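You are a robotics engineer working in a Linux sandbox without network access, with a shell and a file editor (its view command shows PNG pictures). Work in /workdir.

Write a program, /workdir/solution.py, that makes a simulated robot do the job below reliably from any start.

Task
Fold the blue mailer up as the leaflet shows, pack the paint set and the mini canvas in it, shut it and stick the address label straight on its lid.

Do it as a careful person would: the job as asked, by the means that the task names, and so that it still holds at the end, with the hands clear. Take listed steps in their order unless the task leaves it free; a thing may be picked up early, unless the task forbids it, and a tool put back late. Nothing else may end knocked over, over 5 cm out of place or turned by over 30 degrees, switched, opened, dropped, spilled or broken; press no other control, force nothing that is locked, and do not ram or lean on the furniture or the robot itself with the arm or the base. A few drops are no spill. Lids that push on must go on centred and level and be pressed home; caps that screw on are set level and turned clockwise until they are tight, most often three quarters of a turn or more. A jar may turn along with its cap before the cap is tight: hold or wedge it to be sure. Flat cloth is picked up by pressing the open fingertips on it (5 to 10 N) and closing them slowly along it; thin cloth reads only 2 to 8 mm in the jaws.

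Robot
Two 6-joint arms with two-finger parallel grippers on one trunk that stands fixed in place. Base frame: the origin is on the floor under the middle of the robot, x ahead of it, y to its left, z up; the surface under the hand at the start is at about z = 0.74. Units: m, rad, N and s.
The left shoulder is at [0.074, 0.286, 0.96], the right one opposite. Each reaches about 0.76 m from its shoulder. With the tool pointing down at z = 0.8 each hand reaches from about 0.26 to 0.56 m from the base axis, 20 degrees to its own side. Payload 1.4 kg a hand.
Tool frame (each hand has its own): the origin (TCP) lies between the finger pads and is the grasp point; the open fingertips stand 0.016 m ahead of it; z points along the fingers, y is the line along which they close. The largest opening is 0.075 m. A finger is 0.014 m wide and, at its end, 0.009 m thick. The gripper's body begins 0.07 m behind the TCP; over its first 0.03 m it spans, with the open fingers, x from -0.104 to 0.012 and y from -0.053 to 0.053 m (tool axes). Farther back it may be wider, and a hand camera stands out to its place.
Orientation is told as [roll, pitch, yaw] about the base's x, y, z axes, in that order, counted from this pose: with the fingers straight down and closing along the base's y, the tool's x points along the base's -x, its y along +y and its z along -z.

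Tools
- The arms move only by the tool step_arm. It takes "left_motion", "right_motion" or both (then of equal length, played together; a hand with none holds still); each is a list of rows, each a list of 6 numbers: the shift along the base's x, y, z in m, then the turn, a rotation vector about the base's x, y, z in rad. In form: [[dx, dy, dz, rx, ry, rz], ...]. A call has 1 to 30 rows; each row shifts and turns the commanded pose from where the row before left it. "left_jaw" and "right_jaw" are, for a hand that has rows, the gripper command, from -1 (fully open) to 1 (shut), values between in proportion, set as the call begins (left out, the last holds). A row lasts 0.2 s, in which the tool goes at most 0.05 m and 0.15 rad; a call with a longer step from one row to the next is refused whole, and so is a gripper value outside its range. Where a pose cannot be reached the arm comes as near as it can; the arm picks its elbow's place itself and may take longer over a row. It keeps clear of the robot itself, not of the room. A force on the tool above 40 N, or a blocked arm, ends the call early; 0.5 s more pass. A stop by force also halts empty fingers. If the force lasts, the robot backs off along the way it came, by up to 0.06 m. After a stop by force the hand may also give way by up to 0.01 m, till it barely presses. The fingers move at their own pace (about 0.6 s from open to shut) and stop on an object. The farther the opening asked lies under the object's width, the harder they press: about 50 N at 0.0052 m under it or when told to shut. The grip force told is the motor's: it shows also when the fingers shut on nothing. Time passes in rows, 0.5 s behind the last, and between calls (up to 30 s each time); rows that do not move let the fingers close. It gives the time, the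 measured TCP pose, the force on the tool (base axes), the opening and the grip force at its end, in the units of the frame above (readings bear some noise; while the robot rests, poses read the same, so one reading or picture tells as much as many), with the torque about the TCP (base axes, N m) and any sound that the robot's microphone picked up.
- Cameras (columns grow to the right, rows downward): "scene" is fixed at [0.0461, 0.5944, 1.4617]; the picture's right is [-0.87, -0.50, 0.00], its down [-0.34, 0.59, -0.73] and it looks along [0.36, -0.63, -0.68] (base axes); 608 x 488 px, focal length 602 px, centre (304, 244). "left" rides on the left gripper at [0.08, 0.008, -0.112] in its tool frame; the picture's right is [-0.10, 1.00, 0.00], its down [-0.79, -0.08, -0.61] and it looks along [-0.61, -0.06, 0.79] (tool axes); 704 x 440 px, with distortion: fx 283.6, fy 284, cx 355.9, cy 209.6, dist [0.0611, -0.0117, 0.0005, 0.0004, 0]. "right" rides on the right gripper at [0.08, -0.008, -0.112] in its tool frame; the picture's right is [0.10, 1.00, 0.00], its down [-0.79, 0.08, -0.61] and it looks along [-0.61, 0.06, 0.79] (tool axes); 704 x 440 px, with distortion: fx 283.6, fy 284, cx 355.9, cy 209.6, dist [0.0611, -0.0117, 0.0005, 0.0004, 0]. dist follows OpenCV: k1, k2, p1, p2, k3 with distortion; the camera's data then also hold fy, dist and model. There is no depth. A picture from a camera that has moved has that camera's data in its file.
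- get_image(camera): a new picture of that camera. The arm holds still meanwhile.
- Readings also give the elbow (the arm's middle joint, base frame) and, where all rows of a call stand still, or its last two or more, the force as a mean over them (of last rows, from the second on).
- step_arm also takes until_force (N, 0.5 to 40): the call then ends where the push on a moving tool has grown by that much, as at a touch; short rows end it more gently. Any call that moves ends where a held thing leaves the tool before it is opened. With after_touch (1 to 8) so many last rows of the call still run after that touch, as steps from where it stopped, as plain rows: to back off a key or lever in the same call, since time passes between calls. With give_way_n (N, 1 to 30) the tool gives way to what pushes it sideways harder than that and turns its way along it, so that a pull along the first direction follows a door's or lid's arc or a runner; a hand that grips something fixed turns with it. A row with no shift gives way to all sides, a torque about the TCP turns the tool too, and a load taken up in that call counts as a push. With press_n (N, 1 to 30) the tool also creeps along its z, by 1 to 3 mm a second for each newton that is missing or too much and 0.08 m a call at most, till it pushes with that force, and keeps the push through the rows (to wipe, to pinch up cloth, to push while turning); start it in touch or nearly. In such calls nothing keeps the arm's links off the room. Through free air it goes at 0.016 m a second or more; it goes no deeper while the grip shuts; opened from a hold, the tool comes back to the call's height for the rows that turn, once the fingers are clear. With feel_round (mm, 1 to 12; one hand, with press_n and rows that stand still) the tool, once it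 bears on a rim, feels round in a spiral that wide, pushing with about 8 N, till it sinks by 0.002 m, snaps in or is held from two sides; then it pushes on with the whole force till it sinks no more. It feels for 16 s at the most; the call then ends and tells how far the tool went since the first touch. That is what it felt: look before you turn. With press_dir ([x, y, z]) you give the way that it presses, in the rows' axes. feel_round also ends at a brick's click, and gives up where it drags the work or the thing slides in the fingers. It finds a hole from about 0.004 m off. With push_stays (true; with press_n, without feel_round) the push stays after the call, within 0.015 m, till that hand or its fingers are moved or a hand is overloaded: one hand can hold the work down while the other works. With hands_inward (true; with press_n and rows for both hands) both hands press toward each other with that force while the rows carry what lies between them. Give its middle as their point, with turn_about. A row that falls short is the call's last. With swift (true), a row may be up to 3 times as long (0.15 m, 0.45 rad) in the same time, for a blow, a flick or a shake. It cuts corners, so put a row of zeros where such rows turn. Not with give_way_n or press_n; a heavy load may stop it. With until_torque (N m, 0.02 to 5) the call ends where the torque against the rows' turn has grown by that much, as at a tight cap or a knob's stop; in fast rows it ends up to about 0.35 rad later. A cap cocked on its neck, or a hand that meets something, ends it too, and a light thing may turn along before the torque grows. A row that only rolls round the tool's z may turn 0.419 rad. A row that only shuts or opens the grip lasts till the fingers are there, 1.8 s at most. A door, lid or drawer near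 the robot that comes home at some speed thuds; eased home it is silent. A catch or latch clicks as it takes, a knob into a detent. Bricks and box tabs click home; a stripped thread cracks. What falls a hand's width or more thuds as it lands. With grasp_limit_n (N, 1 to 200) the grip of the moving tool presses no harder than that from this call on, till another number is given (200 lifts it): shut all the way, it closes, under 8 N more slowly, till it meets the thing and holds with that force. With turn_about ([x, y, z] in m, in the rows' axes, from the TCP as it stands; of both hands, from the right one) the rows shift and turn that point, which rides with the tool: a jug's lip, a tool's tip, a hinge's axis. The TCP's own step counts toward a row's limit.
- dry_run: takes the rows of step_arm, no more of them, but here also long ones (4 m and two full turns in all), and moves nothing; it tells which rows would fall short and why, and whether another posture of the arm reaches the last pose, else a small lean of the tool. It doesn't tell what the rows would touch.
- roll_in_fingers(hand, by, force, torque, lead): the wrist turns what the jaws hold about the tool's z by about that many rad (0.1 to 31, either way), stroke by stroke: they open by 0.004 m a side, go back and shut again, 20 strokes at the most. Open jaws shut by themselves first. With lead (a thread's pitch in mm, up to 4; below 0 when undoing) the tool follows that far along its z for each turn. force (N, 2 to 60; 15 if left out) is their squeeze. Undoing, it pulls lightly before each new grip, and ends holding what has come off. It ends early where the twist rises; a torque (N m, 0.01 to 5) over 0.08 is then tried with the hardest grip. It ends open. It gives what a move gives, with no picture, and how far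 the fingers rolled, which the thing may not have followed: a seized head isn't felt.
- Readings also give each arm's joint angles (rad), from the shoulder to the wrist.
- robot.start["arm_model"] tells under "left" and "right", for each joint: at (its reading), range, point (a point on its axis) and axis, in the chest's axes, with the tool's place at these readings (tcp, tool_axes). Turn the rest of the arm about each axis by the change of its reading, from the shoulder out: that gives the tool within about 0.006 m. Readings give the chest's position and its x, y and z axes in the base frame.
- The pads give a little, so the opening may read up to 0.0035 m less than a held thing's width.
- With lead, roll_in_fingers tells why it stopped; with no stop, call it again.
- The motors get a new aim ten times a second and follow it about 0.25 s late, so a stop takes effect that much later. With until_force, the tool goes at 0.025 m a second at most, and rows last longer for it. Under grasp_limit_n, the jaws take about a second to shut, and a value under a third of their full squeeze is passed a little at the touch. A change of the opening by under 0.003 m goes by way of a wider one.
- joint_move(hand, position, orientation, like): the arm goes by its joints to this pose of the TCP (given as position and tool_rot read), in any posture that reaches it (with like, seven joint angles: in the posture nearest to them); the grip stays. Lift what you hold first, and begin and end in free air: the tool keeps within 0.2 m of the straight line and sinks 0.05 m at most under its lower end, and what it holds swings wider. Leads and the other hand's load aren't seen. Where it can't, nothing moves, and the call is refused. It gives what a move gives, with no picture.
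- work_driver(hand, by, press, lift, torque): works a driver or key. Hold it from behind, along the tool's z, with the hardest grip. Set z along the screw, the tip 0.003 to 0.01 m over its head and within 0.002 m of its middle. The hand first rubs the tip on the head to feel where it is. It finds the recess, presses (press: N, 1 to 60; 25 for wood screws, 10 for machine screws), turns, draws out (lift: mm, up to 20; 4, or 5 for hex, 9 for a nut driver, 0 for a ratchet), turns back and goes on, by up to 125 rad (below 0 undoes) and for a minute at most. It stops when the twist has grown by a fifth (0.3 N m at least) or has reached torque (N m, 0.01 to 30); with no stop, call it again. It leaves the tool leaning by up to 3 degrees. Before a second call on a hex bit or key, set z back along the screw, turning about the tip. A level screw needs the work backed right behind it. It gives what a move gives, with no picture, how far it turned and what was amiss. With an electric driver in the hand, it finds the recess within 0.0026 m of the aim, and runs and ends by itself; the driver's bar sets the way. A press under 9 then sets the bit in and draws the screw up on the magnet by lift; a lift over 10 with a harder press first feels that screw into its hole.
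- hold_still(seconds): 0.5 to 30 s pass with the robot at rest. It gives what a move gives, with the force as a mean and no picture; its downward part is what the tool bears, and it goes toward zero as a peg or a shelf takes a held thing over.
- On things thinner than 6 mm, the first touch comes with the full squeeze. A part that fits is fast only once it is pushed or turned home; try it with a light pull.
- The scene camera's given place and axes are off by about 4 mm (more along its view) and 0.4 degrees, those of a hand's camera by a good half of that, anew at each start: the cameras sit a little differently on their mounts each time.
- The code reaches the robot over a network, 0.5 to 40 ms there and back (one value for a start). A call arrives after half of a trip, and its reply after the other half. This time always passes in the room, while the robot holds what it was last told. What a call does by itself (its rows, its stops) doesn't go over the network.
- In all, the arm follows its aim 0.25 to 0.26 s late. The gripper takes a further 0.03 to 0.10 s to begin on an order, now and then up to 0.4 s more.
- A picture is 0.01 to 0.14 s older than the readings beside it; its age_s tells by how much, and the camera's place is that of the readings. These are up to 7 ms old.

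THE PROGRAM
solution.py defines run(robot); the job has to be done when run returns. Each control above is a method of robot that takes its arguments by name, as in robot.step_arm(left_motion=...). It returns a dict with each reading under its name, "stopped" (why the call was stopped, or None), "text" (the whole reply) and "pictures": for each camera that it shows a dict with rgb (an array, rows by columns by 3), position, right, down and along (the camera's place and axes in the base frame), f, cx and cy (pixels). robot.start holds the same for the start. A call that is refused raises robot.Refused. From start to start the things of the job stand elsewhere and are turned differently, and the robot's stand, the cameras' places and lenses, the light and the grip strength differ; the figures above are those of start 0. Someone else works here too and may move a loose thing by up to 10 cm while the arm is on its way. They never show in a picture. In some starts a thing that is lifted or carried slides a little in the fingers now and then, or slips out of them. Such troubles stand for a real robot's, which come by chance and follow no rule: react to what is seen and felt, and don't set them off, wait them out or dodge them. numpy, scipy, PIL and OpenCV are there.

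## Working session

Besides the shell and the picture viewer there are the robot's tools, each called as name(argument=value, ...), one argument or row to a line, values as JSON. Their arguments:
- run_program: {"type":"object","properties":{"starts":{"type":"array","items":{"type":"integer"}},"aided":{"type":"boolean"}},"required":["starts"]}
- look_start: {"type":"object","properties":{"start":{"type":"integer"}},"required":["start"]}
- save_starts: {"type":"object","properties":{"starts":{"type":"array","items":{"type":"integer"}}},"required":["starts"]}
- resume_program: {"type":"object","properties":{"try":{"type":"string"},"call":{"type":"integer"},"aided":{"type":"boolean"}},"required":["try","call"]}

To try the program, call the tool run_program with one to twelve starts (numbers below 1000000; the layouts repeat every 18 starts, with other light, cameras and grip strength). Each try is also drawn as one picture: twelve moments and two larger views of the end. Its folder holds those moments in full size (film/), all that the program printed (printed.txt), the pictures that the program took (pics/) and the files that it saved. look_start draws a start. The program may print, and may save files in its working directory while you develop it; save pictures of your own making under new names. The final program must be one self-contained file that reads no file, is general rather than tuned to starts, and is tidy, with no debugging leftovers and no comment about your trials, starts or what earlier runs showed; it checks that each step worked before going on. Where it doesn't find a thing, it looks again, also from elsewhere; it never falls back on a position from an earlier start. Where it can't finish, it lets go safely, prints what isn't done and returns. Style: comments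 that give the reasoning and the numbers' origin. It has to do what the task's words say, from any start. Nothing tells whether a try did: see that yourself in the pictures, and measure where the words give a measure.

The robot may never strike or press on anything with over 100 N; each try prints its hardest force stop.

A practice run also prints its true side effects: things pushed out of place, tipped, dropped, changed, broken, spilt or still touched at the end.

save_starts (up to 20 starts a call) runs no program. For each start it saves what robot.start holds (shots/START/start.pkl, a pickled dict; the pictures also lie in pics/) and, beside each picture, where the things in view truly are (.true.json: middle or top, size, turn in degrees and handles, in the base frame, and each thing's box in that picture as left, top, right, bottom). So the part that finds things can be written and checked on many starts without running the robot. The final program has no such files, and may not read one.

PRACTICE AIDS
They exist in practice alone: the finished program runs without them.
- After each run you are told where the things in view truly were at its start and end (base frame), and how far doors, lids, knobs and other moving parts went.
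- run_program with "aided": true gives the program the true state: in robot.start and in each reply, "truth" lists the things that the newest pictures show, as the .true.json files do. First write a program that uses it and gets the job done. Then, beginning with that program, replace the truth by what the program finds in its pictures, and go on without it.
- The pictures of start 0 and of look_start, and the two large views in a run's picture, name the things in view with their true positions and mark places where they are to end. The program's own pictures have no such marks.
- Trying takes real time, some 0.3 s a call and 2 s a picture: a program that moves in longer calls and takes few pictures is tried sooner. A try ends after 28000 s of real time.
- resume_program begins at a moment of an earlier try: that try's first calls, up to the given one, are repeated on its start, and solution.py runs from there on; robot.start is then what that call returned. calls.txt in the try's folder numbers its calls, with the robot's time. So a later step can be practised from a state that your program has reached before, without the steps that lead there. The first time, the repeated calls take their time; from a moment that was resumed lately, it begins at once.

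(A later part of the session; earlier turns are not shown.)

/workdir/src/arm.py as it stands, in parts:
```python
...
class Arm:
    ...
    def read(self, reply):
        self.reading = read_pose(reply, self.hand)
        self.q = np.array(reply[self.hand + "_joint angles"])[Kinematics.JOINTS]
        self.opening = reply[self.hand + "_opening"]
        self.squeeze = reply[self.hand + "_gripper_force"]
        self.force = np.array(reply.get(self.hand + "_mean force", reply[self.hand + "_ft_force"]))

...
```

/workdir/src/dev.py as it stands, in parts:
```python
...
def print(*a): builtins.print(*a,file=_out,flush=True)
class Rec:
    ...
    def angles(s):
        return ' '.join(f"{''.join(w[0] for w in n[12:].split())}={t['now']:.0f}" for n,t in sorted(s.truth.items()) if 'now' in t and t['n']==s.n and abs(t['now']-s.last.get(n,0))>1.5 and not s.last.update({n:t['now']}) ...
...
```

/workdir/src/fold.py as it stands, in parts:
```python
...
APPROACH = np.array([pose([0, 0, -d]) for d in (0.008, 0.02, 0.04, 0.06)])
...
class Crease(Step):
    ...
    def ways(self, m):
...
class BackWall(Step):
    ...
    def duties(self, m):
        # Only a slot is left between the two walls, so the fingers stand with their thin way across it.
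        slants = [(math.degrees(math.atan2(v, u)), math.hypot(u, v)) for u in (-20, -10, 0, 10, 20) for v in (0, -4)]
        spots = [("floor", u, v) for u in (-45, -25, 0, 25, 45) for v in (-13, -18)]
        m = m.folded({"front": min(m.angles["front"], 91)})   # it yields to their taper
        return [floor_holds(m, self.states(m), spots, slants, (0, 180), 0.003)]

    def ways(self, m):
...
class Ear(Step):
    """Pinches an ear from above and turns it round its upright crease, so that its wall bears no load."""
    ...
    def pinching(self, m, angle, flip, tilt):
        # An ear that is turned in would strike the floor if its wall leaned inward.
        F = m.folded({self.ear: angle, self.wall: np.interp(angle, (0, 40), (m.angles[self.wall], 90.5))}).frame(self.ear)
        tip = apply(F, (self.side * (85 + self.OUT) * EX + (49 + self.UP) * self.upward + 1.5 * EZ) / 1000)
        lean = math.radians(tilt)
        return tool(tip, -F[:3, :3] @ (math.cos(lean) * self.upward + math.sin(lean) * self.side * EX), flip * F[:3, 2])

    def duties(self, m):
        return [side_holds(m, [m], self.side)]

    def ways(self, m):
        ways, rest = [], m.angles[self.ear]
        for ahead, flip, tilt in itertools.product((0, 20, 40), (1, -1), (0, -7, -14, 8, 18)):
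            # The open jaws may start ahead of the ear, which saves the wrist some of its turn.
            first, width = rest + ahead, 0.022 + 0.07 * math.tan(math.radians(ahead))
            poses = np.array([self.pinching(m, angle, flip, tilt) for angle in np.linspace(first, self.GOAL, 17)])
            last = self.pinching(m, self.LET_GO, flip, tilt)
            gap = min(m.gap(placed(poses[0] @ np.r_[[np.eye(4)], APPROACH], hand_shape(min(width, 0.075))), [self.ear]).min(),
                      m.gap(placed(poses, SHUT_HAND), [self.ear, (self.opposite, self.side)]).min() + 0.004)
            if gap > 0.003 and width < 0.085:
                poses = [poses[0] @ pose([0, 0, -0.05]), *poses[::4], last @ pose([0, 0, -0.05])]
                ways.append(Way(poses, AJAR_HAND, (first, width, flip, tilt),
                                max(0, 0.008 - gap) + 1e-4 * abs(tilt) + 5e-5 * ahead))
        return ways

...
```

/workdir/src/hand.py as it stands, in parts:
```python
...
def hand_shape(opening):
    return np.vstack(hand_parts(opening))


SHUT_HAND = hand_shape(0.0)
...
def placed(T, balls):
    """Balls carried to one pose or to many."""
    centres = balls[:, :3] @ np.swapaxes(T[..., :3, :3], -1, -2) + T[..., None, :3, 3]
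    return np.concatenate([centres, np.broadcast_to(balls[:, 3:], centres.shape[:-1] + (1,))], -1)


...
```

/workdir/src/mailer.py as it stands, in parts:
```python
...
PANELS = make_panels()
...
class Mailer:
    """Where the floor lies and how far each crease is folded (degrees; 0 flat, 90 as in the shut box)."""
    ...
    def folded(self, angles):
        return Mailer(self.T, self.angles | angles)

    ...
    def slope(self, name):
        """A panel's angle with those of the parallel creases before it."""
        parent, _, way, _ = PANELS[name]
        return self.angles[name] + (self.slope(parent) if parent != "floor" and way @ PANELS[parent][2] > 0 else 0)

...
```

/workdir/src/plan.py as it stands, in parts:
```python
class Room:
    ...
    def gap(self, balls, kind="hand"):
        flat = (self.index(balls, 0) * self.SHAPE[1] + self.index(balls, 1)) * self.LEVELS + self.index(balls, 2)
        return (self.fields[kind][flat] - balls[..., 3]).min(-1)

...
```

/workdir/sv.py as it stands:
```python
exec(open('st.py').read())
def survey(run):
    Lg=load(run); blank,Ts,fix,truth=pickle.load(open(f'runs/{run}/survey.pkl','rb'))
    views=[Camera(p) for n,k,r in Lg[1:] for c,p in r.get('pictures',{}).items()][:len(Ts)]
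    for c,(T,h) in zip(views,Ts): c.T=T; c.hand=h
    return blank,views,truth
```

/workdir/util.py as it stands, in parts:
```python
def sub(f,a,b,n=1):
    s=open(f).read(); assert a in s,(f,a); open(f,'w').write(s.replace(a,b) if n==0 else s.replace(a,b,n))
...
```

```bash
cd /workdir; cat b f o; cat t7.py; cat src/plan.py
```

```text
#!/bin/bash
# b eN [run mark]
e=$1; shift; cat x.py $e.py > /tmp/exp.py; python3 build.py /tmp/exp.py "$@"
#!/bin/bash
# f PATTERN [NNN]: filtered log
./o $2 | grep -E "^## |Trouble:|Error|$1" | sed 's/ \[-*0\.[0-9]*, -*0\.[0-9]*\] -*[0-9]*\.0//; s/the force on the tool passed its limit//; s/runs\///' | cut -c1-${W:-140}
#!/bin/bash
n=$(ls runs|tail -1|cut -c1-3); for d in runs/${1:-$n}_*; do echo "## $d"; sed 's/np.float64//g; s/\(\.[0-9][0-9][0-9]\)[0-9]\{5,\}/\1/g; s/  */ /g' $d/out.txt | grep -v '^ *[~^]*$'; done
exec(open('sv.py').read()); import os
def bench_for(run):
    f=f'/tmp/room_{run}.pkl'
    if not os.path.exists(f) and not os.path.exists(f'runs/{run}/survey.pkl'):
        e=pickle.load(open(f'runs/{run}/marks.pkl','rb'))['a']['extra']; pickle.dump((e['B'],e['heights'].astype(float),e['table'],e['things']),open(f,'wb'))
    if not os.path.exists(f):
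        blank,views,truth=survey(run)
        for c in views:
            if c.hand:
                for part in hand_parts(0.075)[:3]: c.hide(placed(c.T@inv(rig.arms[c.hand].lens()),part))
        things=loose_things()
        for t in things: t.find(views)
        room=Room.mapped(views,blank,[t.box() for t in things]); pickle.dump((blank,room.heights,room.table,[t.T for t in things]),open(f,'wb'))
    blank,h,tb,Ts=pickle.load(open(f,'rb')); b=Bench(rig); b.mailer=Mailer(blank); b.room=Room(h,tb)
    for t,T in zip(b.things,Ts): t.T=T
    b.room.set_things([t.box() for t in b.things])
    def slide(arm,way,st): print(' slide',arm.hand[0],way.how[0],len(st),end=''); b.mailer=b.mailer.moved(st[-1])
    b.slide=slide; b.look=lambda a=None:None; b.park=lambda *a:None
    return b
def fake(f): return lambda s,b,*a: setattr(b,'mailer',f(s,b.mailer)) or print(' <'+s.name.split(' ',2)[-1]+'>',end='')
Crease.run=fake(lambda s,m: m.folded({s.flap:95 if s.goal else s.enough+7}|({("front ear",1):-35,("front ear",-1):-35} if s.flap=='front' else {}) if s.end==s.flap else {s.flap:37,s.end:37}))
BackWall.run=fake(lambda s,m: m.folded({"back": 90, "lid": -56, "tuck": 30,("back ear",1):-45,("back ear",-1):-45})); Ear.run=fake(lambda s,m: m.folded({s.ear:86}))
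RollOver.run=fake(lambda s,m: setattr(s,'clicks',1) or with_side(m,s.side,90,270).folded({('front ear',s.side):90,('back ear',s.side):90,'front':90,'back':90}))
BendTuck.run=fake(lambda s,m: m.folded({'tuck':80,'lid':-58})); Shut.run=fake(lambda s,m: m.folded({'tuck':90,'lid':90}))
def pk(s,b,arm,way,*a): s.thing.packed=True; b.note_things(); print(' <',s.name,arm.hand,way.how,'>',end='')
Pack.run=pk
def lb(s,b,arm,way,holder,hold): s.label.packed=True; print(' <label',arm.hand,way.how,hold.how,round(math.degrees(yaw_of(s.place))),'>',end='')
StickLabel.run=lb; SmoothLabel.run=fake(lambda s,m:m)
def carry(b,thing,arm,flip,tilt,goal,lift): print(' aside',thing.name,thing.T[:2,3],goal[:2,3],arm.hand,tilt,end=''); thing.T=goal; b.note_things()
Bench.carry=carry
def debug(*a):
    if a[0]=='station' and os.environ.get('V'): print(a[1:],end='')
if __name__=='__main__':
  for run in sys.argv[1:]:
    b=bench_for(run); t=time.time(); print('\n',run,end='')
    try:
        while b.make_room(0.03): pass
        b.do(creases()); b.do([Ear('front',s) for s in (1,-1)]); b.do([BackWall()])
        b.do([Ear('back',s) for s in (1,-1)])
        b.do([RollOver(s) for s in (1,-1)])
        for s in (BendTuck(),Pack(b,b.goods[0],0),Pack(b,b.goods[1],0.018),Shut([StickLabel(b,0),StickLabel(b,180)])): b.do([s])
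        b.do([StickLabel(b,0),StickLabel(b,180)]); b.do([SmoothLabel()])
    except Trouble as e: print(' !!',e)
    print(' time',round(time.time()-t),flush=True)
import resource; print('MB',resource.getrusage(0).ru_maxrss//1024)


class Room:
    """The table and how far each point above it is from the things that stand there."""
    CELL = 0.007
    CORNER = np.array([0.0, -0.77, TABLE])
    SHAPE, LEVELS = (130, 220), 80

    def __init__(self, heights, table):
        self.heights, self.table = heights, table
        layers = [self.cells() + level * self.CELL * EZ for level in range(self.LEVELS)]

        def field(distance):
            return np.dstack([np.float32(distance(points)) for points in layers])

        plate = field(trunk_distance)
        # What else each kind of thing must keep off: a hand that works alone has the other arm parked beside it.
        # The shelf's size includes the margin that the robot keeps with its hands, which the card doesn't need.
        self.robot = {"card": plate + 0.012, "hand": plate} | {
            hand: np.minimum(plate, field(lambda p: box_distance(p, pose([0.19, -side * 0.41, 1.17]), [0.18, 0.085, 0.21])))
            for hand, side in zip(HANDS, (1, -1))}
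        self.set_things([])

    @classmethod
    def unseen(cls):
        """The room before it is mapped: the table's loose things are up to 0.08 m high, leaflets stand at its back."""
        x = cls.cells()[..., 0]
        return cls(np.clip(3 * (x - 0.48), 0.08, 0.35), x > 0)

    @classmethod
    def mapped(cls, views, blank, boxes):
        """From pictures of the table with the flat blank and some known loose things on it."""
        cells = cls.cells()
        wood, free = [camera.shows("wood") for camera in views], [1 - camera.hidden for camera in views]

        def shows_table(z):
            """Whether about half of the pictures show the table behind each cell at this height."""
            seen, in_view = (sum(table_map(camera, np.float32(image), cls.CELL, cls.CORNER[:2], cls.SHAPE, TABLE + z)
                                 for camera, image in zip(views, images)) for images in (wood, free))
            # From afar, parts of the robot that aren't masked hide much, so the near pictures have their own say.
            return (seen > 0.9) & ((seen > 0.42 * in_view) | (mosaic(views, wood, cls.CELL, cls.CORNER[:2], cls.SHAPE, TABLE + z) > 0.5))

        bare = ndimage.binary_opening(shows_table(0), np.ones((3, 3)))
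        # The table is square to the robot; its front and its left end are where most of the wood stops.
        rows, columns = np.flatnonzero(bare.sum(1) > 25), np.flatnonzero(bare.sum(0) > 15)
        table = np.zeros(cls.SHAPE, bool)
        table[rows[0] + 1:, :columns[-1]] = True
        flat = apply(inv(blank), cells)
        known = bare | ~table | np.array([[cv2.pointPolygonTest(OUTLINE.astype(np.float32), p[:2], True) > -0.012
                                           for p in row] for row in flat])
        for T, half in boxes:
            known |= (np.abs(apply(inv(T), cells))[..., :2] < half[:2] + 0.012 + half[2]).all(-1)
        known = ~ndimage.binary_opening(~known, np.ones((3, 3)), border_value=1)
        # Where no table shows past a thing, it is a leaflet, which leans back by 1 in 3.
        behind = cells[..., 0] - np.maximum.accumulate(np.where(known, cells[..., 0], 0), 0)
        heights = np.where(known, 0, np.minimum(0.01 + 3 * behind, 0.4))
        for z in np.arange(0.22, 0.01, -0.02):
            heights[~known & shows_table(z)] = z
        # Shadows make low patches: small ones, and some beside the loose things.
        patches, count = ndimage.label(heights > 0)
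        shadow = (ndimage.maximum(heights, patches, range(count + 1)) < 0.045) & (np.bincount(patches.ravel()) < 60)
        heights[shadow[patches]] = 0
        for T, half in boxes:
            heights[(heights < 0.045) & (np.abs(apply(inv(T), cells))[..., :2] < half[:2] + 0.045).all(-1)] = 0
        return cls(heights, table)

    @classmethod
    def cells(cls):
        return np.dstack([*(np.indices(cls.SHAPE) * cls.CELL + cls.CORNER[:2, None, None]), np.full(cls.SHAPE, TABLE)])

    def set_things(self, boxes):
        """Adds loose things, each a pose and its half sizes, to what stands fixed."""
        heights = self.heights.copy()
        for T, half in boxes:
            under = (np.abs(apply(inv(T), self.cells()))[..., :2] < half[:2]).all(-1)
            heights[under] = np.maximum(heights[under], T[2, 3] + half[2] - TABLE)
        free = (np.arange(self.LEVELS) + 0.5) * self.CELL > heights[..., None]
        field = np.float32((ndimage.distance_transform_edt(free) - 0.5) * self.CELL)
        self.fields = {kind: np.minimum(field, near).ravel() for kind, near in self.robot.items()}

    def index(self, points, axis):
        cell = ((points[..., axis] - self.CORNER[axis]) / self.CELL + 0.5).astype(np.int32)
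        return np.clip(cell, 0, (*self.SHAPE, self.LEVELS)[axis] - 1)

    def gap(self, balls, kind="hand"):
        flat = (self.index(balls, 0) * self.SHAPE[1] + self.index(balls, 1)) * self.LEVELS + self.index(balls, 2)
        return (self.fields[kind][flat] - balls[..., 3]).min(-1)

    def bears(self, points):
        return self.table[self.index(points, 0), self.index(points, 1)].all(-1)


# A clearance of GOOD covers what the arms' calibration and their sag leave open; under TIGHT nothing is tried.
GOOD, TIGHT = 0.014, 0.005


class Way:
    """One hand's part in a step: key poses in the mailer's frame, the first of them in free air."""

    def __init__(self, poses, shape, how, cost=0.0, presses=False, only=None, shared=(slice(None),)):
        self.poses, self.shape, self.how, self.cost = np.array(poses), shape, how, cost
        self.presses = presses   # on the card, so that the table must be under its last pose
        self.only = only         # the arm that it is for, if not for both
        self.shared = shared     # for each duty of the other hand, the poses at which it is there too

    def clearance(self, arm, stations, room, alone):
        T = stations[:, None] @ self.poses
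        gap = np.where((room.bears(T[:, -1:, :3, 3]) | (not self.presses)) & (self.only in (None, arm)), 1.0, -1.0)
        for k in range(len(self.poses)):
            ok = gap > TIGHT
            gap[ok] = np.minimum(gap[ok], arm.reach(T[ok, k]))
        for k in range(len(self.poses)):
            ok = gap > TIGHT
            balls = arm.kin.shape(T[ok, k], self.shape[OUTERMOST])
            gap[ok] = np.minimum(gap[ok], room.gap(balls, arm.hand if alone else "hand"))
        return gap


class Step:
    """Something to be done to the mailer. It offers ways for the working hand and for one that holds."""
    name = ""
    support = [(0, 0)]   # places on the blank (mm) that need the table under them
    failures = ()        # the arm, the way and the station of each try that didn't work

    def ways(self, m):
        raise NotImplementedError

    def duties(self, m):
        """For each thing that the other hand has to do in turn, the holds that would serve."""
        return []

    def states(self, m):
        return [m]

    def sequel(self, m):
        """Steps of which one has to be possible afterwards at the same station, and the mailer as they find it."""
        return [], m


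class Choice:
    """The best way of doing a step, for each of many places of the mailer (stations)."""

    def __init__(self, step, bench, m=None):
        self.step, self.m, self.room, self.arms = step, m or bench.mailer.own(), bench.room, bench.arms
        self.ways, self.duties, self.hand_gaps = step.ways(self.m), step.duties(self.m), {}
        steps, after = step.sequel(self.m)
        self.sequel = [Choice(later, bench, after) for later in steps]
        self.here = bench.mailer.T
        self.weigh(self.here[None])

    def weigh(self, stations):
        step, m, room, self.stations = self.step, self.m, self.room, stations
        self.space = np.where(room.bears(placed(stations, np.pad(step.support, ((0, 0), (0, 2))) / 1000)), 1.0, -1.0)
        # The card may come nearer to things than a hand may, and where it lies already it has room.
        lying = np.where(np.abs(stations - self.here).max((1, 2)) < 1e-6, 1, rims_gap(m.rims(), stations, room))
        swept = [state.rims()[np.abs(state.rims() - m.rims()).max(1) > 0.001] for state in step.states(m)]
        for gap in [lying] + [rims_gap(rims, stations, room) for rims in swept if len(rims)]:
            self.space = np.minimum(self.space, gap + 0.008)
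        self.work = self.values(self.ways, self.space > TIGHT, not self.duties)
        for arm, how, T in step.failures:
            # What has failed at about this station is left as a last resort, and that arm is trusted less there.
            near = np.linalg.norm((stations - T)[:, :2] @ [[0.1, 0], [0, 0], [0, 0], [0, 1]], axis=(1, 2)) < 0.04
            share = np.where(near, np.array([[0.15 if way.how == how else 0.7] for way in self.ways] or 1), 1)
            values = self.work[self.arms.index(arm)]
            values[:] = np.minimum(values, TIGHT + share * (values - TIGHT))
        by_arm, self.holding = self.work.max(1), []
        for holds in self.duties:
            self.holding.append(self.values(holds, by_arm.max(0) > TIGHT, False))
            by_arm = np.minimum(by_arm, self.holding[-1].max(1)[::-1])
        self.value = by_arm.max(0)
        for later in self.sequel:
            later.weigh(stations)
        if self.sequel:
            self.value = np.minimum(self.value, np.max([later.value for later in self.sequel], 0))

    def values(self, ways, wanted, alone):
        """Clearance less cost, by arm, way and station."""
        out = np.full((2, max(1, len(ways)), len(wanted)), -1, np.float32)
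        for (a, arm), (w, way) in itertools.product(enumerate(self.arms), enumerate(ways)):
            gap = np.minimum(way.clearance(arm, self.stations[wanted], self.room, alone), self.space[wanted])
            out[a, w, wanted] = np.minimum(gap, 2 * GOOD) - way.cost
        return out

    def best(self, k):
        """At one station: the value, the working arm and its way, the other arm and its hold for each duty."""
        best = (-1.0,)
        for flat in np.argsort(-self.work[..., k], None)[:24]:
            a, w = np.unravel_index(flat, self.work.shape[:2])
            value, holds = self.work[a, w, k], []
            for duty in range(len(self.duties)):
                if value > max(best[0], TIGHT):
                    value, hold = self.beside(a, w, duty, k, max(best[0], TIGHT), value)
                    holds.append(hold)
            if value > max(best[0], TIGHT):
                best = (value, self.arms[a], self.ways[w], self.arms[1 - a], *holds)
        if self.sequel and best[0] > TIGHT:
            best = (min(best[0], max(later.best(k)[0] for later in self.sequel)), *best[1:])
        return best

    def beside(self, a, w, duty, k, least, enough):
        """The best hold for a duty beside a way of the working arm, and its value."""
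        way, holds, S = self.ways[w], self.duties[duty], self.stations[k]
        poses = way.poses[way.shared[duty]]
        if not holds:
            return -1.0, None
        if (w, duty) not in self.hand_gaps:
            self.hand_gaps[w, duty] = hands_apart(placed(poses, way.shape), placed(np.array([h.poses[-1] for h in holds]), SHUT_HAND))
        hopes = np.minimum(self.holding[duty][1 - a, :, k], self.hand_gaps[w, duty])
        order = np.argsort(-hopes)[:30]
        order = order[hopes[order] > least]
        if not len(order):
            return -1.0, None
        # The forearms, unlike the hands, lie differently at each station.
        swept = self.arms[a].kin.shape(S @ poses, way.shape)
        balls = self.arms[1 - a].kin.shape(S @ np.array([holds[h].poses[-1] for h in order]), SHUT_HAND)
        hand = len(SHUT_HAND)
        values = np.min([hopes[order], hands_apart(swept[:, hand:], balls), hands_apart(swept[:, OUTERMOST], balls[:, hand:])], 0)
        return min(values.max(), enough), holds[order[values.argmax()]]


def hands_apart(swept, others):
    """The room between one arm's balls in some poses and the other's in each of some, less what the robot keeps."""
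    swept = swept.reshape(-1, 4)
    small, large = swept[swept[:, 3] < 0.01], swept[swept[:, 3] >= 0.01]
    gaps = cdist(others.reshape(-1, 4)[:, :3], large[:, :3]) - large[:, 3] - 0.003
    gaps = gaps.min(1).reshape(others.shape[:2])
    if len(small):
        distance, nearest = cKDTree(small[:, :3]).query(others[..., :3], distance_upper_bound=0.1)
        gaps = np.minimum(gaps, distance - np.r_[small[:, 3], 0][nearest] - 0.007)
    return (gaps - others[..., 3]).min(1)


def rims_gap(rims, stations, room):
    """How far points of the mailer are from the things on the table, and from the robot, at each station."""
    return np.concatenate([room.gap(placed(part, rims), "card") for part in np.array_split(stations, len(stations) // 2000 + 1)])


def handles(m):
    """Holds by which the mailer can be slid about: on standing flaps and walls, or with both fingertips on the card."""
    spots = [("front", u, -84) for u in (-35, 35)] + [("tuck", 0, 232)]
    spots += [(("inner", s), s * 188, 0) for s in (1, -1)] + [(("wing", s), s * 104, 160) for s in (1, -1)]
    spots = [(name, u, v) for name, u, v in spots if 55 < m.slope(name) < 110 and m.at(name, u, v)[2] < 0.075]
    spots += [(("outer", s), s * 125, -10) for s in (1, -1) if m.locked(s)]
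    ways = []
    for (name, u, v), flip, tilt in itertools.product(spots, (1, -1), (0, -20, 20) if len(spots) < 4 else (0,)):
        # The jaws come down nearer to upright than the flap stands, and turn it that far.
        turn = np.clip(88 - m.slope(name), -8, 18)
        G, own = m.folded({name: m.angles[name] + turn}).grasping(name, u, v, flip, tilt), [name]
        if name[0] == "outer":
            G, own = shifted(G, 0.0034 * m.way(name, 0, 0, 1)), [key for key in PANELS if key[1] == name[1]]
        poses, width = [shifted(G, -0.055 * G[:3, 2]), G], 0.028 + 0.001 * abs(turn)
        if m.gap(placed(np.array(poses), hand_shape(width)), own).min() > 0.005:
            # A pull on the front wall could bend it open again while nothing holds it.
            ways.append(Way(poses, hand_shape(width), (name, width), abs(tilt) * 1e-4 + 0.002 * (name == "front")))
    return ways


class Routes:
    """The stations that the mailer can be slid to, with what it takes to get there."""
    STEP = (0.015, 0.015, math.radians(7.5))
    REGRASP = 25   # as costly as so many steps

    def __init__(self, bench):
        m, room = bench.mailer.own(), bench.room
        here = np.r_[bench.mailer.T[:2, 3], yaw_of(bench.mailer.T)]
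        spans = [np.arange(min(0, round((low - at) / step)), max(0, round((high - at) / step)) + 1)
                 for at, step, low, high in zip(here, self.STEP, (0.2, -0.34), (0.54, 0.22))] + [np.arange(48)]
        index = np.stack(np.meshgrid(*spans, indexing="ij"), -1)
        places = here + index.reshape(-1, 3) * self.STEP
        stations = np.array([on_table(0, 0, yaw) for yaw in places[:48, 2]])[index[..., 2].ravel()]
        stations[:, :2, 3] = places[:, :2]
        first = np.flatnonzero(~index.reshape(-1, 3).any(1))[0]
        gap = rims_gap(m.rims(), stations, room)
        middle = placed(stations, np.array([[0, 0.02, 0, 0], [0, 0.06, 0, 0]]))
        free = (gap >= min(0.004, gap[first])) & room.bears(middle)
        free[first] = True
        number = np.where(free, np.cumsum(free) - 1, -1).reshape(index.shape[:3])
        self.stations, self.gap, self.first, n = stations[free], gap[free], number.ravel()[first], free.sum()
        self.grasps = [(arm, way) for arm in bench.rig.arms.values() for way in handles(m)]
        # One layer of the graph for the mailer let go, and one for each grasp.
        padded = np.pad(number, ((1, 1), (1, 1), (0, 0)), constant_values=-1)
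        steps = [(np.roll(padded, d, (0, 1, 2))[1:-1, 1:-1][number >= 0], np.linalg.norm(d))
                 for d in itertools.product((-1, 0, 1), repeat=3) if d > (0, 0, 0)]
        near = np.clip(1 - self.gap / 0.015, 0, 2) * 6
        edges = [(np.zeros(0, np.int32),) * 3]
        for layer, (arm, way) in enumerate(self.grasps, 1):
            reach = way.clearance(arm, self.stations, room, True)
            ok = reach > 0.01
            a = np.flatnonzero(ok)
            edges.append((np.int32(a), np.int32(a + layer * n), self.REGRASP * (0.5 + 100 * way.cost) + 0 * a))
            for b, length in steps:
                a = np.flatnonzero(ok & (b >= 0) & ok[b])
                edges.append((np.int32(a + layer * n), np.int32(b[a] + layer * n), length * (1 + near[a] + near[b[a]])))
        a, b, cost = map(np.concatenate, zip(*edges))
        graph = sparse.csr_matrix((cost, (a, b)), shape=(n * (len(self.grasps) + 1),) * 2)
        cost, self.before = dijkstra(graph, False, self.first, True)
        self.cost = cost[:n]

    def first_stroke(self, goal):
        """The grasp and the stations of the first part of the way to a station, and whether that is all of it."""
        nodes, n = [goal], len(self.stations)
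        while nodes[-1] != self.first:
            nodes.append(self.before[nodes[-1]])
        stroke = list(itertools.takewhile(lambda node: node >= n, nodes[-2::-1]))
        return self.grasps[stroke[0] // n - 1], self.stations[np.array(stroke) % n], len(stroke) == len(nodes) - 2
```

```bash
cd /workdir; sed -i 's/{s.flap:37,s.end:37}/{s.flap:50,s.end:45}/' t7.py; ./b e54; timeout 400 python3 t7.py 084_start56 084_start59 2>&1 | tail -12 | cut -c1-900
```

```text
 084_start56 <top flap> <top flap> slide r ('inner', -1) 22 <front flap> <tuck flap> <wing flap> <wing flap> aside paint set [ 0.39 -0.4 ] [ 0.42 -0.48] right 0 aside canvas [ 0.25 -0.44] [ 0.28 -0.46] right -12 !! there is no room to turn a front ear in
 time 10

 084_start59 aside canvas [ 0.44 -0.15] [ 0.56 -0.36] right -12 <top flap> <top flap> slide l ('inner', 1) 14 <front flap> <tuck flap> <wing flap> <wing flap> aside paint set [ 0.45 -0.28] [ 0.36 -0.34] right 0 !! there is no room to turn a front ear in
 time 8
MB 490
```

```bash
cd /workdir; cat > t9.py <<'E'
exec(open('t7.py').read().split("if __name__")[0])
for a in ((37,37),(42,42),(50,45),(55,50)):
    m=Mailer(np.eye(4),{'front':95,('front ear',1):-35,('front ear',-1):-35,'tuck':64,('wing',1):95,('wing',-1):95}|{('top',s):a[0] for s in (1,-1)}|{('inner',s):a[1] for s in (1,-1)})
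    e=Ear('front',1); h=e.duties(m)[0]
    print(a,len(e.ways(m)),len(h),sorted({x.how[1] for x in h}))
E
python3 t9.py; ./f 'look.*(wt=|iw=)' 084 | head -60
```

```text
(37, 37) 4 20 [(0, 0), (130, 14), (130, 26), (180, 14), (180, 26), (230, 14), (230, 26)]
(42, 42) 1 11 [(0, 0), (130, 14), (130, 26), (180, 14), (230, 14)]
(50, 45) 0 5 [(0, 0), (130, 14), (230, 14)]
(55, 50) 0 1 [(0, 0)]
## 084_start54
 look liw=18 
 look liw=32 
 look liw=38 lwt=34 
 look riw=18 
 look riw=33 
 look riw=38 rwt=35 
 look rwt=37 
<run_path>.Trouble: there is no room to crease the wing flap
## 084_start55
 look riw=17 
 look riw=30 
 look riw=34 
 look riw=44 rwt=17 
 look rwt=22 
 look liw=11 
 look liw=25 
 look liw=28 
 look liw=32 
 look liw=38 lwt=30 
 look lbe=89 lfe=89 liw=100 low=90 lwt=79 l=-58 
 look riw=71 rlw=96 row=52 rwt=34 
 look lwt=95 rwt=36 
 look liw=85 
 look rwt=38 
<run_path>.Trouble: it didn't work to roll a side wall over
## 084_start56
 look riw=15 
 look riw=28 
 look riw=32 
 look riw=36 
 look riw=42 rwt=19 
 look liw=18 
 look liw=27 
 look liw=33 
 look liw=38 
 look liw=40 lwt=34 
 look lwt=37 
 look riw=40 rlw=24 
 look fw=89 lfe=87 lwt=33 
 look bw=91 lbe=86 l=-46 rwt=21 
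 look bw=82 lwt=37 l=-49 
 look lbe=89 lfe=89 liw=106 low=90 lwt=70 l=-53 
 look liw=100 lwt=80 l=-58 
 look riw=38 row=28 rwt=23 
 look rbe=89 rfe=89 riw=107 row=90 rwt=72 
 look riw=104 rwt=75 
 look riw=100 rwt=80 
## 084_start57
 look riw=20 
 look riw=41 
 look rwt=32 
 look rwt=34 
 look liw=20 
 look liw=35 
 look liw=47 lwt=19 
 look fw=89 rfe=77 rwt=26 
 look rwt=34 
 look bw=85 liw=72 low=52 lwt=33 l=-58 
IndexError: too many indices for array: array is 1-dimensional, but 2 were indexed
```

```bash
cd /workdir; cat > t9.py <<'E'
exec(open('t7.py').read().split("if __name__")[0])
for OUT,UP in ((35,31),(31,34)):
 for a in ((37,37),(42,42),(50,45)):
    m=Mailer(np.eye(4),{'front':95,('front ear',1):-35,('front ear',-1):-35,'tuck':64,('wing',1):95,('wing',-1):95}|{('top',s):a[0] for s in (1,-1)}|{('inner',s):a[1] for s in (1,-1)})
    self=Ear('front',1); self.OUT,self.UP=OUT,UP; rest=-35; out=[]
    for ahead, flip, tilt in itertools.product((0, 40), (1, -1), (0, -7, -14, 8, 18)):
        first, width = rest + ahead, 0.022 + 0.07 * math.tan(math.radians(ahead))
        poses = np.array([self.pinching(m, angle, flip, tilt) for angle in np.linspace(first, self.GOAL, 17)])
        g1=m.gap(placed(poses[0] @ np.r_[[np.eye(4)], APPROACH], hand_shape(min(width, 0.075))), [self.ear]).min()
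        g2=m.gap(placed(poses, SHUT_HAND), [self.ear, (self.opposite, self.side)]).min()
        out.append(f'{ahead},{flip},{tilt}:{g1*1000:.0f}/{g2*1000:.0f}')
    print(OUT,a,' '.join(out))
E
python3 t9.py
```

```text
35 (37, 37) 0,1,0:21/0 0,1,-7:21/-1 0,1,-14:18/-2 0,1,8:20/1 0,1,18:20/-3 0,-1,0:9/-3 0,-1,-7:4/-3 0,-1,-14:0/-3 0,-1,8:12/-3 0,-1,18:16/-3 40,1,0:10/0 40,1,-7:17/-1 40,1,-14:24/-2 40,1,8:2/1 40,1,18:-3/-3 40,-1,0:26/-3 40,-1,-7:25/-3 40,-1,-14:22/-3 40,-1,8:25/-3 40,-1,18:24/-3
35 (42, 42) 0,1,0:15/0 0,1,-7:16/-1 0,1,-14:14/-2 0,1,8:14/-3 0,1,18:12/-3 0,-1,0:9/-3 0,-1,-7:4/-3 0,-1,-14:0/-3 0,-1,8:12/-3 0,-1,18:15/-3 40,1,0:1/0 40,1,-7:8/-1 40,1,-14:14/-2 40,1,8:-2/-3 40,1,18:-3/-3 40,-1,0:26/-3 40,-1,-7:25/-3 40,-1,-14:22/-3 40,-1,8:25/-3 40,-1,18:21/-3
35 (50, 45) 0,1,0:11/-3 0,1,-7:11/-2 0,1,-14:10/-2 0,1,8:10/-3 0,1,18:10/-3 0,-1,0:9/-3 0,-1,-7:4/-3 0,-1,-14:0/-3 0,-1,8:10/-3 0,-1,18:6/-3 40,1,0:-3/-3 40,1,-7:-1/-2 40,1,-14:4/-2 40,1,8:-2/-3 40,1,18:-2/-3 40,-1,0:22/-3 40,-1,-7:25/-3 40,-1,-14:22/-3 40,-1,8:17/-3 40,-1,18:9/-3
31 (37, 37) 0,1,0:21/-2 0,1,-7:21/-3 0,1,-14:17/-2 0,1,8:21/-0 0,1,18:19/-2 0,-1,0:8/-3 0,-1,-7:5/-3 0,-1,-14:-1/-3 0,-1,8:10/-3 0,-1,18:13/-2 40,1,0:15/-2 40,1,-7:22/-3 40,1,-14:28/-2 40,1,8:6/-0 40,1,18:-3/-2 40,-1,0:29/-3 40,-1,-7:28/-3 40,-1,-14:25/-3 40,-1,8:28/-3 40,-1,18:27/-2
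31 (42, 42) 0,1,0:16/-2 0,1,-7:14/-3 0,1,-14:16/-2 0,1,8:13/-1 0,1,18:14/-3 0,-1,0:8/-3 0,-1,-7:5/-3 0,-1,-14:-1/-3 0,-1,8:10/-3 0,-1,18:13/-2 40,1,0:6/-2 40,1,-7:13/-3 40,1,-14:19/-2 40,1,8:-1/-1 40,1,18:-1/-3 40,-1,0:29/-3 40,-1,-7:28/-3 40,-1,-14:25/-3 40,-1,8:28/-3 40,-1,18:26/-2
31 (50, 45) 0,1,0:11/-3 0,1,-7:10/-3 0,1,-14:9/-2 0,1,8:11/-3 0,1,18:10/-3 0,-1,0:8/-3 0,-1,-7:5/-3 0,-1,-14:-1/-3 0,-1,8:10/-3 0,-1,18:9/-2 40,1,0:-1/-3 40,1,-7:3/-3 40,1,-14:8/-2 40,1,8:-3/-3 40,1,18:-2/-3 40,-1,0:26/-3 40,-1,-7:28/-3 40,-1,-14:25/-3 40,-1,8:21/-3 40,-1,18:14/-2
```

```bash
cd /workdir; cat > t9.py <<'E'
exec(open('t7.py').read().split("if __name__")[0])
for OUT,UP in ((35,31),):
 for a in ((37,37),(42,42),(50,45)):
    m=Mailer(np.eye(4),{'front':95,('front ear',1):-35,('front ear',-1):-35,'tuck':64,('wing',1):95,('wing',-1):95}|{('top',s):a[0] for s in (1,-1)}|{('inner',s):a[1] for s in (1,-1)})
    self=Ear('front',1); self.OUT,self.UP=OUT,UP; rest=-35; out=[]
    for ahead, flip, tilt in itertools.product((0,), (1, -1), (0, -7, -14, 8, 18)):
        first, width = rest + ahead, 0.022 + 0.07 * math.tan(math.radians(ahead))
        an=np.linspace(first, self.GOAL, 17); poses = np.array([self.pinching(m, angle, flip, tilt) for angle in an]); o=[]
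        for n in PANELS:
            g=m.gap(placed(poses, SHUT_HAND), [k for k in PANELS if k!=n])
            if g.min()<0.004 and n!=self.ear: o.append(f'{n}:{g.min()*1000:.0f}@{an[g.argmin()]:.0f}')
        print(a,flip,tilt,*o)
E
python3 t9.py
```

```text
(37, 37) 1 0 front:0@146
(37, 37) 1 -7 front:-1@146
(37, 37) 1 -14 front:-2@146
(37, 37) 1 8 front:2@146 ('inner', 1):1@10
(37, 37) 1 18 ('inner', 1):-3@10
(37, 37) -1 0 front:-3@146
(37, 37) -1 -7 front:-3@67
(37, 37) -1 -14 front:-3@112
(37, 37) -1 8 front:-3@123
(37, 37) -1 18 front:-3@146
(42, 42) 1 0 front:0@146 ('inner', 1):2@-1
(42, 42) 1 -7 front:-1@146
(42, 42) 1 -14 front:-2@146
(42, 42) 1 8 front:2@146 ('inner', 1):-3@22
(42, 42) 1 18 ('inner', 1):-3@22
(42, 42) -1 0 front:-3@146
(42, 42) -1 -7 front:-3@67
(42, 42) -1 -14 front:-3@112
(42, 42) -1 8 front:-3@123
(42, 42) -1 18 front:-3@146
(50, 45) 1 0 front:0@146 ('inner', 1):-3@22
(50, 45) 1 -7 front:-1@146 ('inner', 1):-2@10
(50, 45) 1 -14 front:-2@146 ('inner', 1):2@-1
(50, 45) 1 8 front:2@146 ('inner', 1):-3@22
(50, 45) 1 18 ('inner', 1):-3@44
(50, 45) -1 0 front:-3@146
(50, 45) -1 -7 front:-3@67
(50, 45) -1 -14 front:-3@112
(50, 45) -1 8 front:-3@123
(50, 45) -1 18 front:-3@146
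```

```bash
cd /workdir; cat > /tmp/ed.py <<'E'
exec(open('util.py').read())
sub('src/fold.py','''        ways, rest = [], m.angles[self.ear]
''','''        ways, rest, inner = [], m.angles[self.ear], ("inner", self.side)
        # The fingers' sloping edge passes over the side's standing flap, which yields if it is steeper than 72 degrees.
        m = m.folded({inner: m.angles[inner] - max(0, m.slope(inner) - 72)})
''')
E
python3 /tmp/ed.py; cat util.py; sed -i 's/{s.flap:50,s.end:45}/{s.flap:42,s.end:44}/' t7.py; ./b e54; timeout 400 python3 t7.py 084_start56 084_start59 2>&1 | tail -12 | cut -c1-900
```

```text
def sub(f,a,b,n=1):
    s=open(f).read(); assert a in s,(f,a); open(f,'w').write(s.replace(a,b) if n==0 else s.replace(a,b,n))
def cut(f,a,b,new=''):
    s=open(f).read(); i=s.index(a); j=s.index(b,i) if b else len(s); open(f,'w').write(s[:i]+new+s[j:])

 084_start56 <top flap> <top flap> slide r ('inner', -1) 21 <front flap> <tuck flap> <wing flap> <wing flap> slide r ('inner', -1) 8 <front ear in> slide r ('inner', -1) 8 slide r ('inner', 1) 9 <front ear in> slide r ('wing', 1) 7 <back wall> slide r front 7 <back ear in> slide r ('inner', -1) 10 <back ear in> <side wall over> slide r ('outer', -1) 6 <side wall over> <tuck flap> < pack the paint set right (1, 0) > < pack the canvas right (1, -12) > slide r ('outer', -1) 5 <lid> <label right (0, 1, 35) (None, (np.float64(360.0), 30), 90) 180 > <label down> time 39

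 084_start59 aside canvas [ 0.44 -0.15] [ 0.56 -0.36] right -12 <top flap> <top flap> slide l ('inner', 1) 14 <tuck flap> <wing flap> <front flap> <wing flap> slide r ('wing', 1) 10 <front ear in> slide r ('wing', 1) 5 slide l ('inner', -1) 10 <front ear in> slide l ('wing', -1) 7 <back wall> slide r ('inner', -1) 8 <back ear in> slide r ('inner', -1) 10 <back ear in> <side wall over> <side wall over> <tuck flap> < pack the paint set right (1, 0) > < pack the canvas right (1, -12) > slide r ('outer', -1) 7 <lid> <label left (0, -1, 35) (None, (np.float64(180.0), 30), 90) 180 > <label down> time 35
MB 490
```

run_program(
  starts=[65,66,67,68,69,70,71,72,73,74],
  aided=true,
)

```text
start 65: the program ran to its end; ended at 1521 s after 991 calls; force stops 2, the hardest at 40 N; side effects: post mailer lid is still touched; picture: runs/085_start65/film.png
truly, at the start (base frame, m): blue mailer middle [0.225, -0.173, 0.741], turned -91.0 degrees; paint set middle [0.339, -0.382, 0.749], turned -135.0 degrees; blue mailer inside top [0.229, -0.174, 0.743], turned -91.0 degrees; mini canvas middle [0.452, -0.282, 0.75], turned 59.0 degrees; address label middle [0.352, 0.23, 0.815], turned -88.0 degrees; blue mailer left wall top middle [0.227, -0.023, 0.741], turned to -0.0 degrees (shut 90.0, open 0.0); blue mailer left inner wall middle [0.227, 0.009, 0.741], turned to -0.0 degrees (shut 90.0, open 0.0); blue mailer left back ear middle [0.303, -0.068, 0.741], turned to 0.0 degrees (shut 90.0, open 0.0); blue mailer left outer wall middle [0.226, -0.055, 0.741], turned to -0.0 degrees (shut 90.0, open 0.0); blue mailer right back ear middle [0.301, -0.281, 0.741], turned to 0.0 degrees (shut 90.0, open 0.0); blue mailer right wall top middle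 [0.223, -0.324, 0.741], turned to -0.0 degrees (shut 90.0, open 0.0); blue mailer right inner wall middle [0.223, -0.356, 0.741], turned to -0.0 degrees (shut 90.0, open 0.0); blue mailer right outer wall middle [0.224, -0.291, 0.741], turned to 0.0 degrees (shut 90.0, open 0.0); blue mailer right lid wing middle [0.379, -0.274, 0.741], turned to 0.0 degrees (shut 90.0, open 0.0); blue mailer left lid wing middle [0.381, -0.077, 0.741], turned to 0.0 degrees (shut 90.0, open 0.0); blue mailer left front ear middle [0.149, -0.066, 0.741], turned to -0.0 degrees (shut 90.0, open 0.0)
truly, at the end (base frame, m): blue mailer middle [0.465, -0.16, 0.742], turned 80.0 degrees; paint set middle [0.458, -0.161, 0.752], turned -102.0 degrees; mini canvas middle [0.459, -0.154, 0.769], turned -102.0 degrees; address label middle [0.352, 0.23, 0.815], turned -88.0 degrees; blue mailer tuck flap middle [0.465, -0.16, 0.88], turned to 101.3 degrees (shut 90.0, open 0.0); blue mailer left lid wing middle [0.435, -0.239, 0.841], turned to 74.4 degrees (shut 90.0, open 0.0); blue mailer right lid wing middle [0.464, -0.081, 0.841], turned to 88.2 degrees (shut 90.0, open 0.0); blue mailer lid middle [0.43, -0.154, 0.846], turned to 13.5 degrees (shut 90.0, open 0.0); blue mailer right wall top middle [0.48, -0.076, 0.801], turned to 88.5 degrees (shut 90.0, open 0.0); blue mailer left wall top middle [0.45, -0.244, 0.8], turned to 94.9 degrees (shut 90.0, open 0.0); blue mailer right back ear middle [0.453, -0.072, 0.769], turned to 89.4 degrees (shut 90.0, open 0.0); blue mailer right outer wall middle [0.48, -0.073, 0.771], turned to 89.5 degrees (shut 90.0, open 0.0); blue mailer right inner wall middle [0.479, -0.08, 0.772], turned to 90.8 degrees (shut 90.0, open 0.0); blue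 mailer left inner wall middle [0.451, -0.24, 0.771], turned to 84.4 degrees (shut 90.0, open 0.0); blue mailer left outer wall middle [0.449, -0.247, 0.771], turned to 89.6 degrees (shut 90.0, open 0.0); blue mailer left back ear middle [0.423, -0.239, 0.769], turned to 89.4 degrees (shut 90.0, open 0.0)
truly, parts that move: blue mailer left wall top turns from 90 (shut) to 0 (open) degrees: -0 at the start, -0 to 103.2 on the way, 94.9 at the end; blue mailer left inner wall turns from 90 (shut) to 0 (open) degrees: -0 at the start, -0.7 to 110.2 on the way, 84.4 at the end; blue mailer left back ear turns from 90 (shut) to 0 (open) degrees: 0 at the start, -78.8 to 145 on the way, 89.4 at the end; blue mailer left outer wall turns from 90 (shut) to 0 (open) degrees: -0 at the start, -0.9 to 90 on the way, 89.6 at the end; blue mailer right back ear turns from 90 (shut) to 0 (open) degrees: 0 at the start, -78.8 to 144.5 on the way, 89.4 at the end; blue mailer right wall top turns from 90 (shut) to 0 (open) degrees: -0 at the start, -0 to 109 on the way, 88.5 at the end; blue mailer right inner wall turns from 90 (shut) to 0 (open) degrees: -0 at the start, -0.3 to 106.3 on the way, 90.8 at the end; blue mailer right outer wall turns from 90 (shut) to 0 (open) degrees: 0 at the start, -0.3 to 90.4 on the way, 89.5 at the end
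EXC

start 66: the program ran to its end; ended at 840 s after 588 calls; force stops 10, the hardest at 52 N; side effects: post mailer front is still touched; post mailer left front ear is still touched; picture: runs/085_start66/film.png
truly, at the start (base frame, m): blue mailer middle [0.473, -0.049, 0.742], turned 106.0 degrees; paint set middle [0.436, -0.34, 0.749], turned 56.0 degrees; blue mailer inside top [0.469, -0.05, 0.743], turned 106.0 degrees; mini canvas middle [0.66, -0.36, 0.748], turned -158.0 degrees; address label middle [0.543, 0.231, 0.815], turned -91.0 degrees; blue mailer right lid wing middle [0.296, 0.003, 0.742], turned to -0.0 degrees (shut 90.0, open 0.0); blue mailer left lid wing middle [0.351, -0.186, 0.742], turned to 0.0 degrees (shut 90.0, open 0.0); blue mailer right back ear middle [0.37, 0.032, 0.742], turned to -0.0 degrees (shut 90.0, open 0.0); blue mailer left back ear middle [0.428, -0.172, 0.742], turned to 0.0 degrees (shut 90.0, open 0.0); blue mailer tuck flap middle [0.253, -0.112, 0.741], turned to -0.0 degrees (shut 90.0, open 0.0); blue mailer lid middle [0.323, -0.092, 0.742], turned to -0.1 degrees (shut 90.0, open 0.0); blue mailer back wall middle [0.397, -0.071, 0.742], turned to -0.1 degrees (shut 90.0, open 0.0); blue mailer right wall top middle [0.431, 0.096, 0.742], turned to -0.0 degrees (shut 90.0, open 0.0); blue mailer right outer wall middle [0.44, 0.064, 0.742], turned to 0.0 degrees (shut 90.0, open 0.0); blue mailer right inner wall middle [0.423, 0.127, 0.742], turned to -0.0 degrees (shut 90.0, open 0.0); blue mailer left outer wall middle [0.505, -0.162, 0.742], turned to -0.0 degrees (shut 90.0, open 0.0)
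truly, at the end (base frame, m): blue mailer middle [0.265, -0.014, 0.771], turned -15.0 degrees; paint set middle [0.382, -0.48, 0.749], turned 30.0 degrees; blue mailer inside top [0.266, -0.01, 0.769], turned -15.0 degrees; mini canvas middle [0.66, -0.36, 0.748], turned -158.0 degrees; address label middle [0.543, 0.231, 0.815], turned -91.0 degrees; blue mailer back wall middle [0.287, 0.041, 0.756], turned to 81.8 degrees (shut 90.0, open 0.0); blue mailer right lid wing middle [0.361, 0.097, 0.816], turned to 90.2 degrees (shut 90.0, open 0.0); blue mailer lid middle [0.302, 0.109, 0.764], turned to -49.1 degrees (shut 90.0, open 0.0); blue mailer right back ear middle [0.352, 0.008, 0.808], turned to 86.0 degrees (shut 90.0, open 0.0); blue mailer front wall middle [0.238, -0.022, 0.82], turned to 89.9 degrees (shut 90.0, open 0.0); blue mailer right front ear middle [0.323, -0.03, 0.844], turned to 85.3 degrees (shut 90.0, open 0.0); blue mailer left lid wing middle [0.226, 0.134, 0.749], turned to 87.9 degrees (shut 90.0, open 0.0); blue mailer left back ear middle [0.199, 0.05, 0.732], turned to 78.1 degrees (shut 90.0, open 0.0); blue mailer left front ear middle [0.173, 0.011, 0.769], turned to 85.7 degrees (shut 90.0, open 0.0); blue mailer right outer wall middle [0.367, -0.042, 0.821], turned to -1.7 degrees (shut 90.0, open 0.0); blue mailer tuck flap middle [0.323, 0.178, 0.76], turned to 22.1 degrees (shut 90.0, open 0.0)
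truly, parts that move: blue mailer right lid wing turns from 90 (shut) to 0 (open) degrees: -0 at the start, -0 to 159.8 on the way, 90.2 at the end; blue mailer left lid wing turns from 90 (shut) to 0 (open) degrees: 0 at the start, 0 to 161.7 on the way, 87.9 at the end; blue mailer right back ear turns from 90 (shut) to 0 (open) degrees: -0 at the start, -78.8 to 145.1 on the way, 86 at the end; blue mailer left back ear turns from 90 (shut) to 0 (open) degrees: 0 at the start, -78.8 to 144.7 on the way, 78.1 at the end; blue mailer tuck flap turns from 90 (shut) to 0 (open) degrees: -0 at the start, -0 to 126.7 on the way, 22.1 at the end; blue mailer lid turns from 90 (shut) to 0 (open) degrees: -0.1 at the start, -106.2 to 8.6 on the way, -49.1 at the end; blue mailer back wall turns from 90 (shut) to 0 (open) degrees: -0.1 at the start, -0.6 to 163.1 on the way, 81.8 at the end; blue mailer right wall top turns from 90 (shut) to 0 (open) degrees: -0 at the start, -0 to 105.2 on the way, 28.1 at the end
EXC

start 67: the program ran to its end; ended at 953 s after 653 calls; force stops 0; side effects: none; picture: runs/085_start67/film.png
truly, at the start (base frame, m): blue mailer middle [0.44, 0.053, 0.742], turned -135.0 degrees; paint set middle [0.34, -0.204, 0.749], turned -138.0 degrees; blue mailer inside top [0.442, 0.05, 0.743], turned -135.0 degrees; mini canvas middle [0.392, -0.323, 0.748], turned -79.0 degrees; address label middle [0.313, 0.354, 0.815], turned -83.0 degrees; blue mailer right inner wall middle [0.31, -0.077, 0.742], turned to -0.0 degrees (shut 90.0, open 0.0); blue mailer right wall top middle [0.333, -0.054, 0.742], turned to -0.0 degrees (shut 90.0, open 0.0); blue mailer front wall middle [0.384, 0.108, 0.742], turned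 to -0.0 degrees (shut 90.0, open 0.0); blue mailer right outer wall middle [0.356, -0.031, 0.742], turned to -0.0 degrees (shut 90.0, open 0.0); blue mailer right front ear middle [0.31, 0.032, 0.742], turned to -0.0 degrees (shut 90.0, open 0.0); blue mailer right back ear middle [0.419, -0.077, 0.742], turned to -0.0 degrees (shut 90.0, open 0.0); blue mailer left front ear middle [0.46, 0.182, 0.742], turned to -0.0 degrees (shut 90.0, open 0.0); blue mailer right lid wing middle [0.48, -0.127, 0.742], turned to -0.0 degrees (shut 90.0, open 0.0); label feeder middle [0.361, 0.36, 0.777], turned -83.0 degrees; blue mailer back wall middle [0.495, -0.003, 0.742], turned to -0.0 degrees (shut 90.0, open 0.0); blue mailer left outer wall middle [0.523, 0.136, 0.742], turned to -0.0 degrees (shut 90.0, open 0.0)
truly, at the end (base frame, m): blue mailer middle [0.474, -0.042, 0.741], turned 100.0 degrees; paint set middle [0.472, -0.044, 0.752], turned -80.0 degrees; blue mailer inside top [0.47, -0.043, 0.743], turned 100.0 degrees; mini canvas middle [0.472, -0.045, 0.769], turned 100.0 degrees; address label middle [0.313, 0.354, 0.815], turned -83.0 degrees; blue mailer left wall top middle [0.489, -0.126, 0.801], turned to 86.7 degrees (shut 90.0, open 0.0); blue mailer front wall middle [0.524, -0.034, 0.771], turned to 87.6 degrees (shut 90.0, open 0.0); blue mailer back wall middle [0.422, -0.052, 0.771], turned to 82.8 degrees (shut 90.0, open 0.0); blue mailer right wall top middle [0.459, 0.042, 0.801], turned to 81.0 degrees (shut 90.0, open 0.0); blue mailer lid middle [0.376, -0.06, 0.819], turned to -59.5 degrees (shut 90.0, open 0.0); blue mailer left inner wall middle [0.488, -0.123, 0.772], turned to 92.6 degrees (shut 90.0, open 0.0); blue mailer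 left outer wall middle [0.49, -0.13, 0.771], turned to 89.5 degrees (shut 90.0, open 0.0); blue mailer right inner wall middle [0.46, 0.038, 0.773], turned to 98.2 degrees (shut 90.0, open 0.0); blue mailer left lid wing middle [0.398, -0.135, 0.838], turned to 87.9 degrees (shut 90.0, open 0.0); blue mailer left back ear middle [0.458, -0.132, 0.772], turned to 89.3 degrees (shut 90.0, open 0.0); blue mailer left front ear middle [0.517, -0.121, 0.77], turned to 89.4 degrees (shut 90.0, open 0.0)
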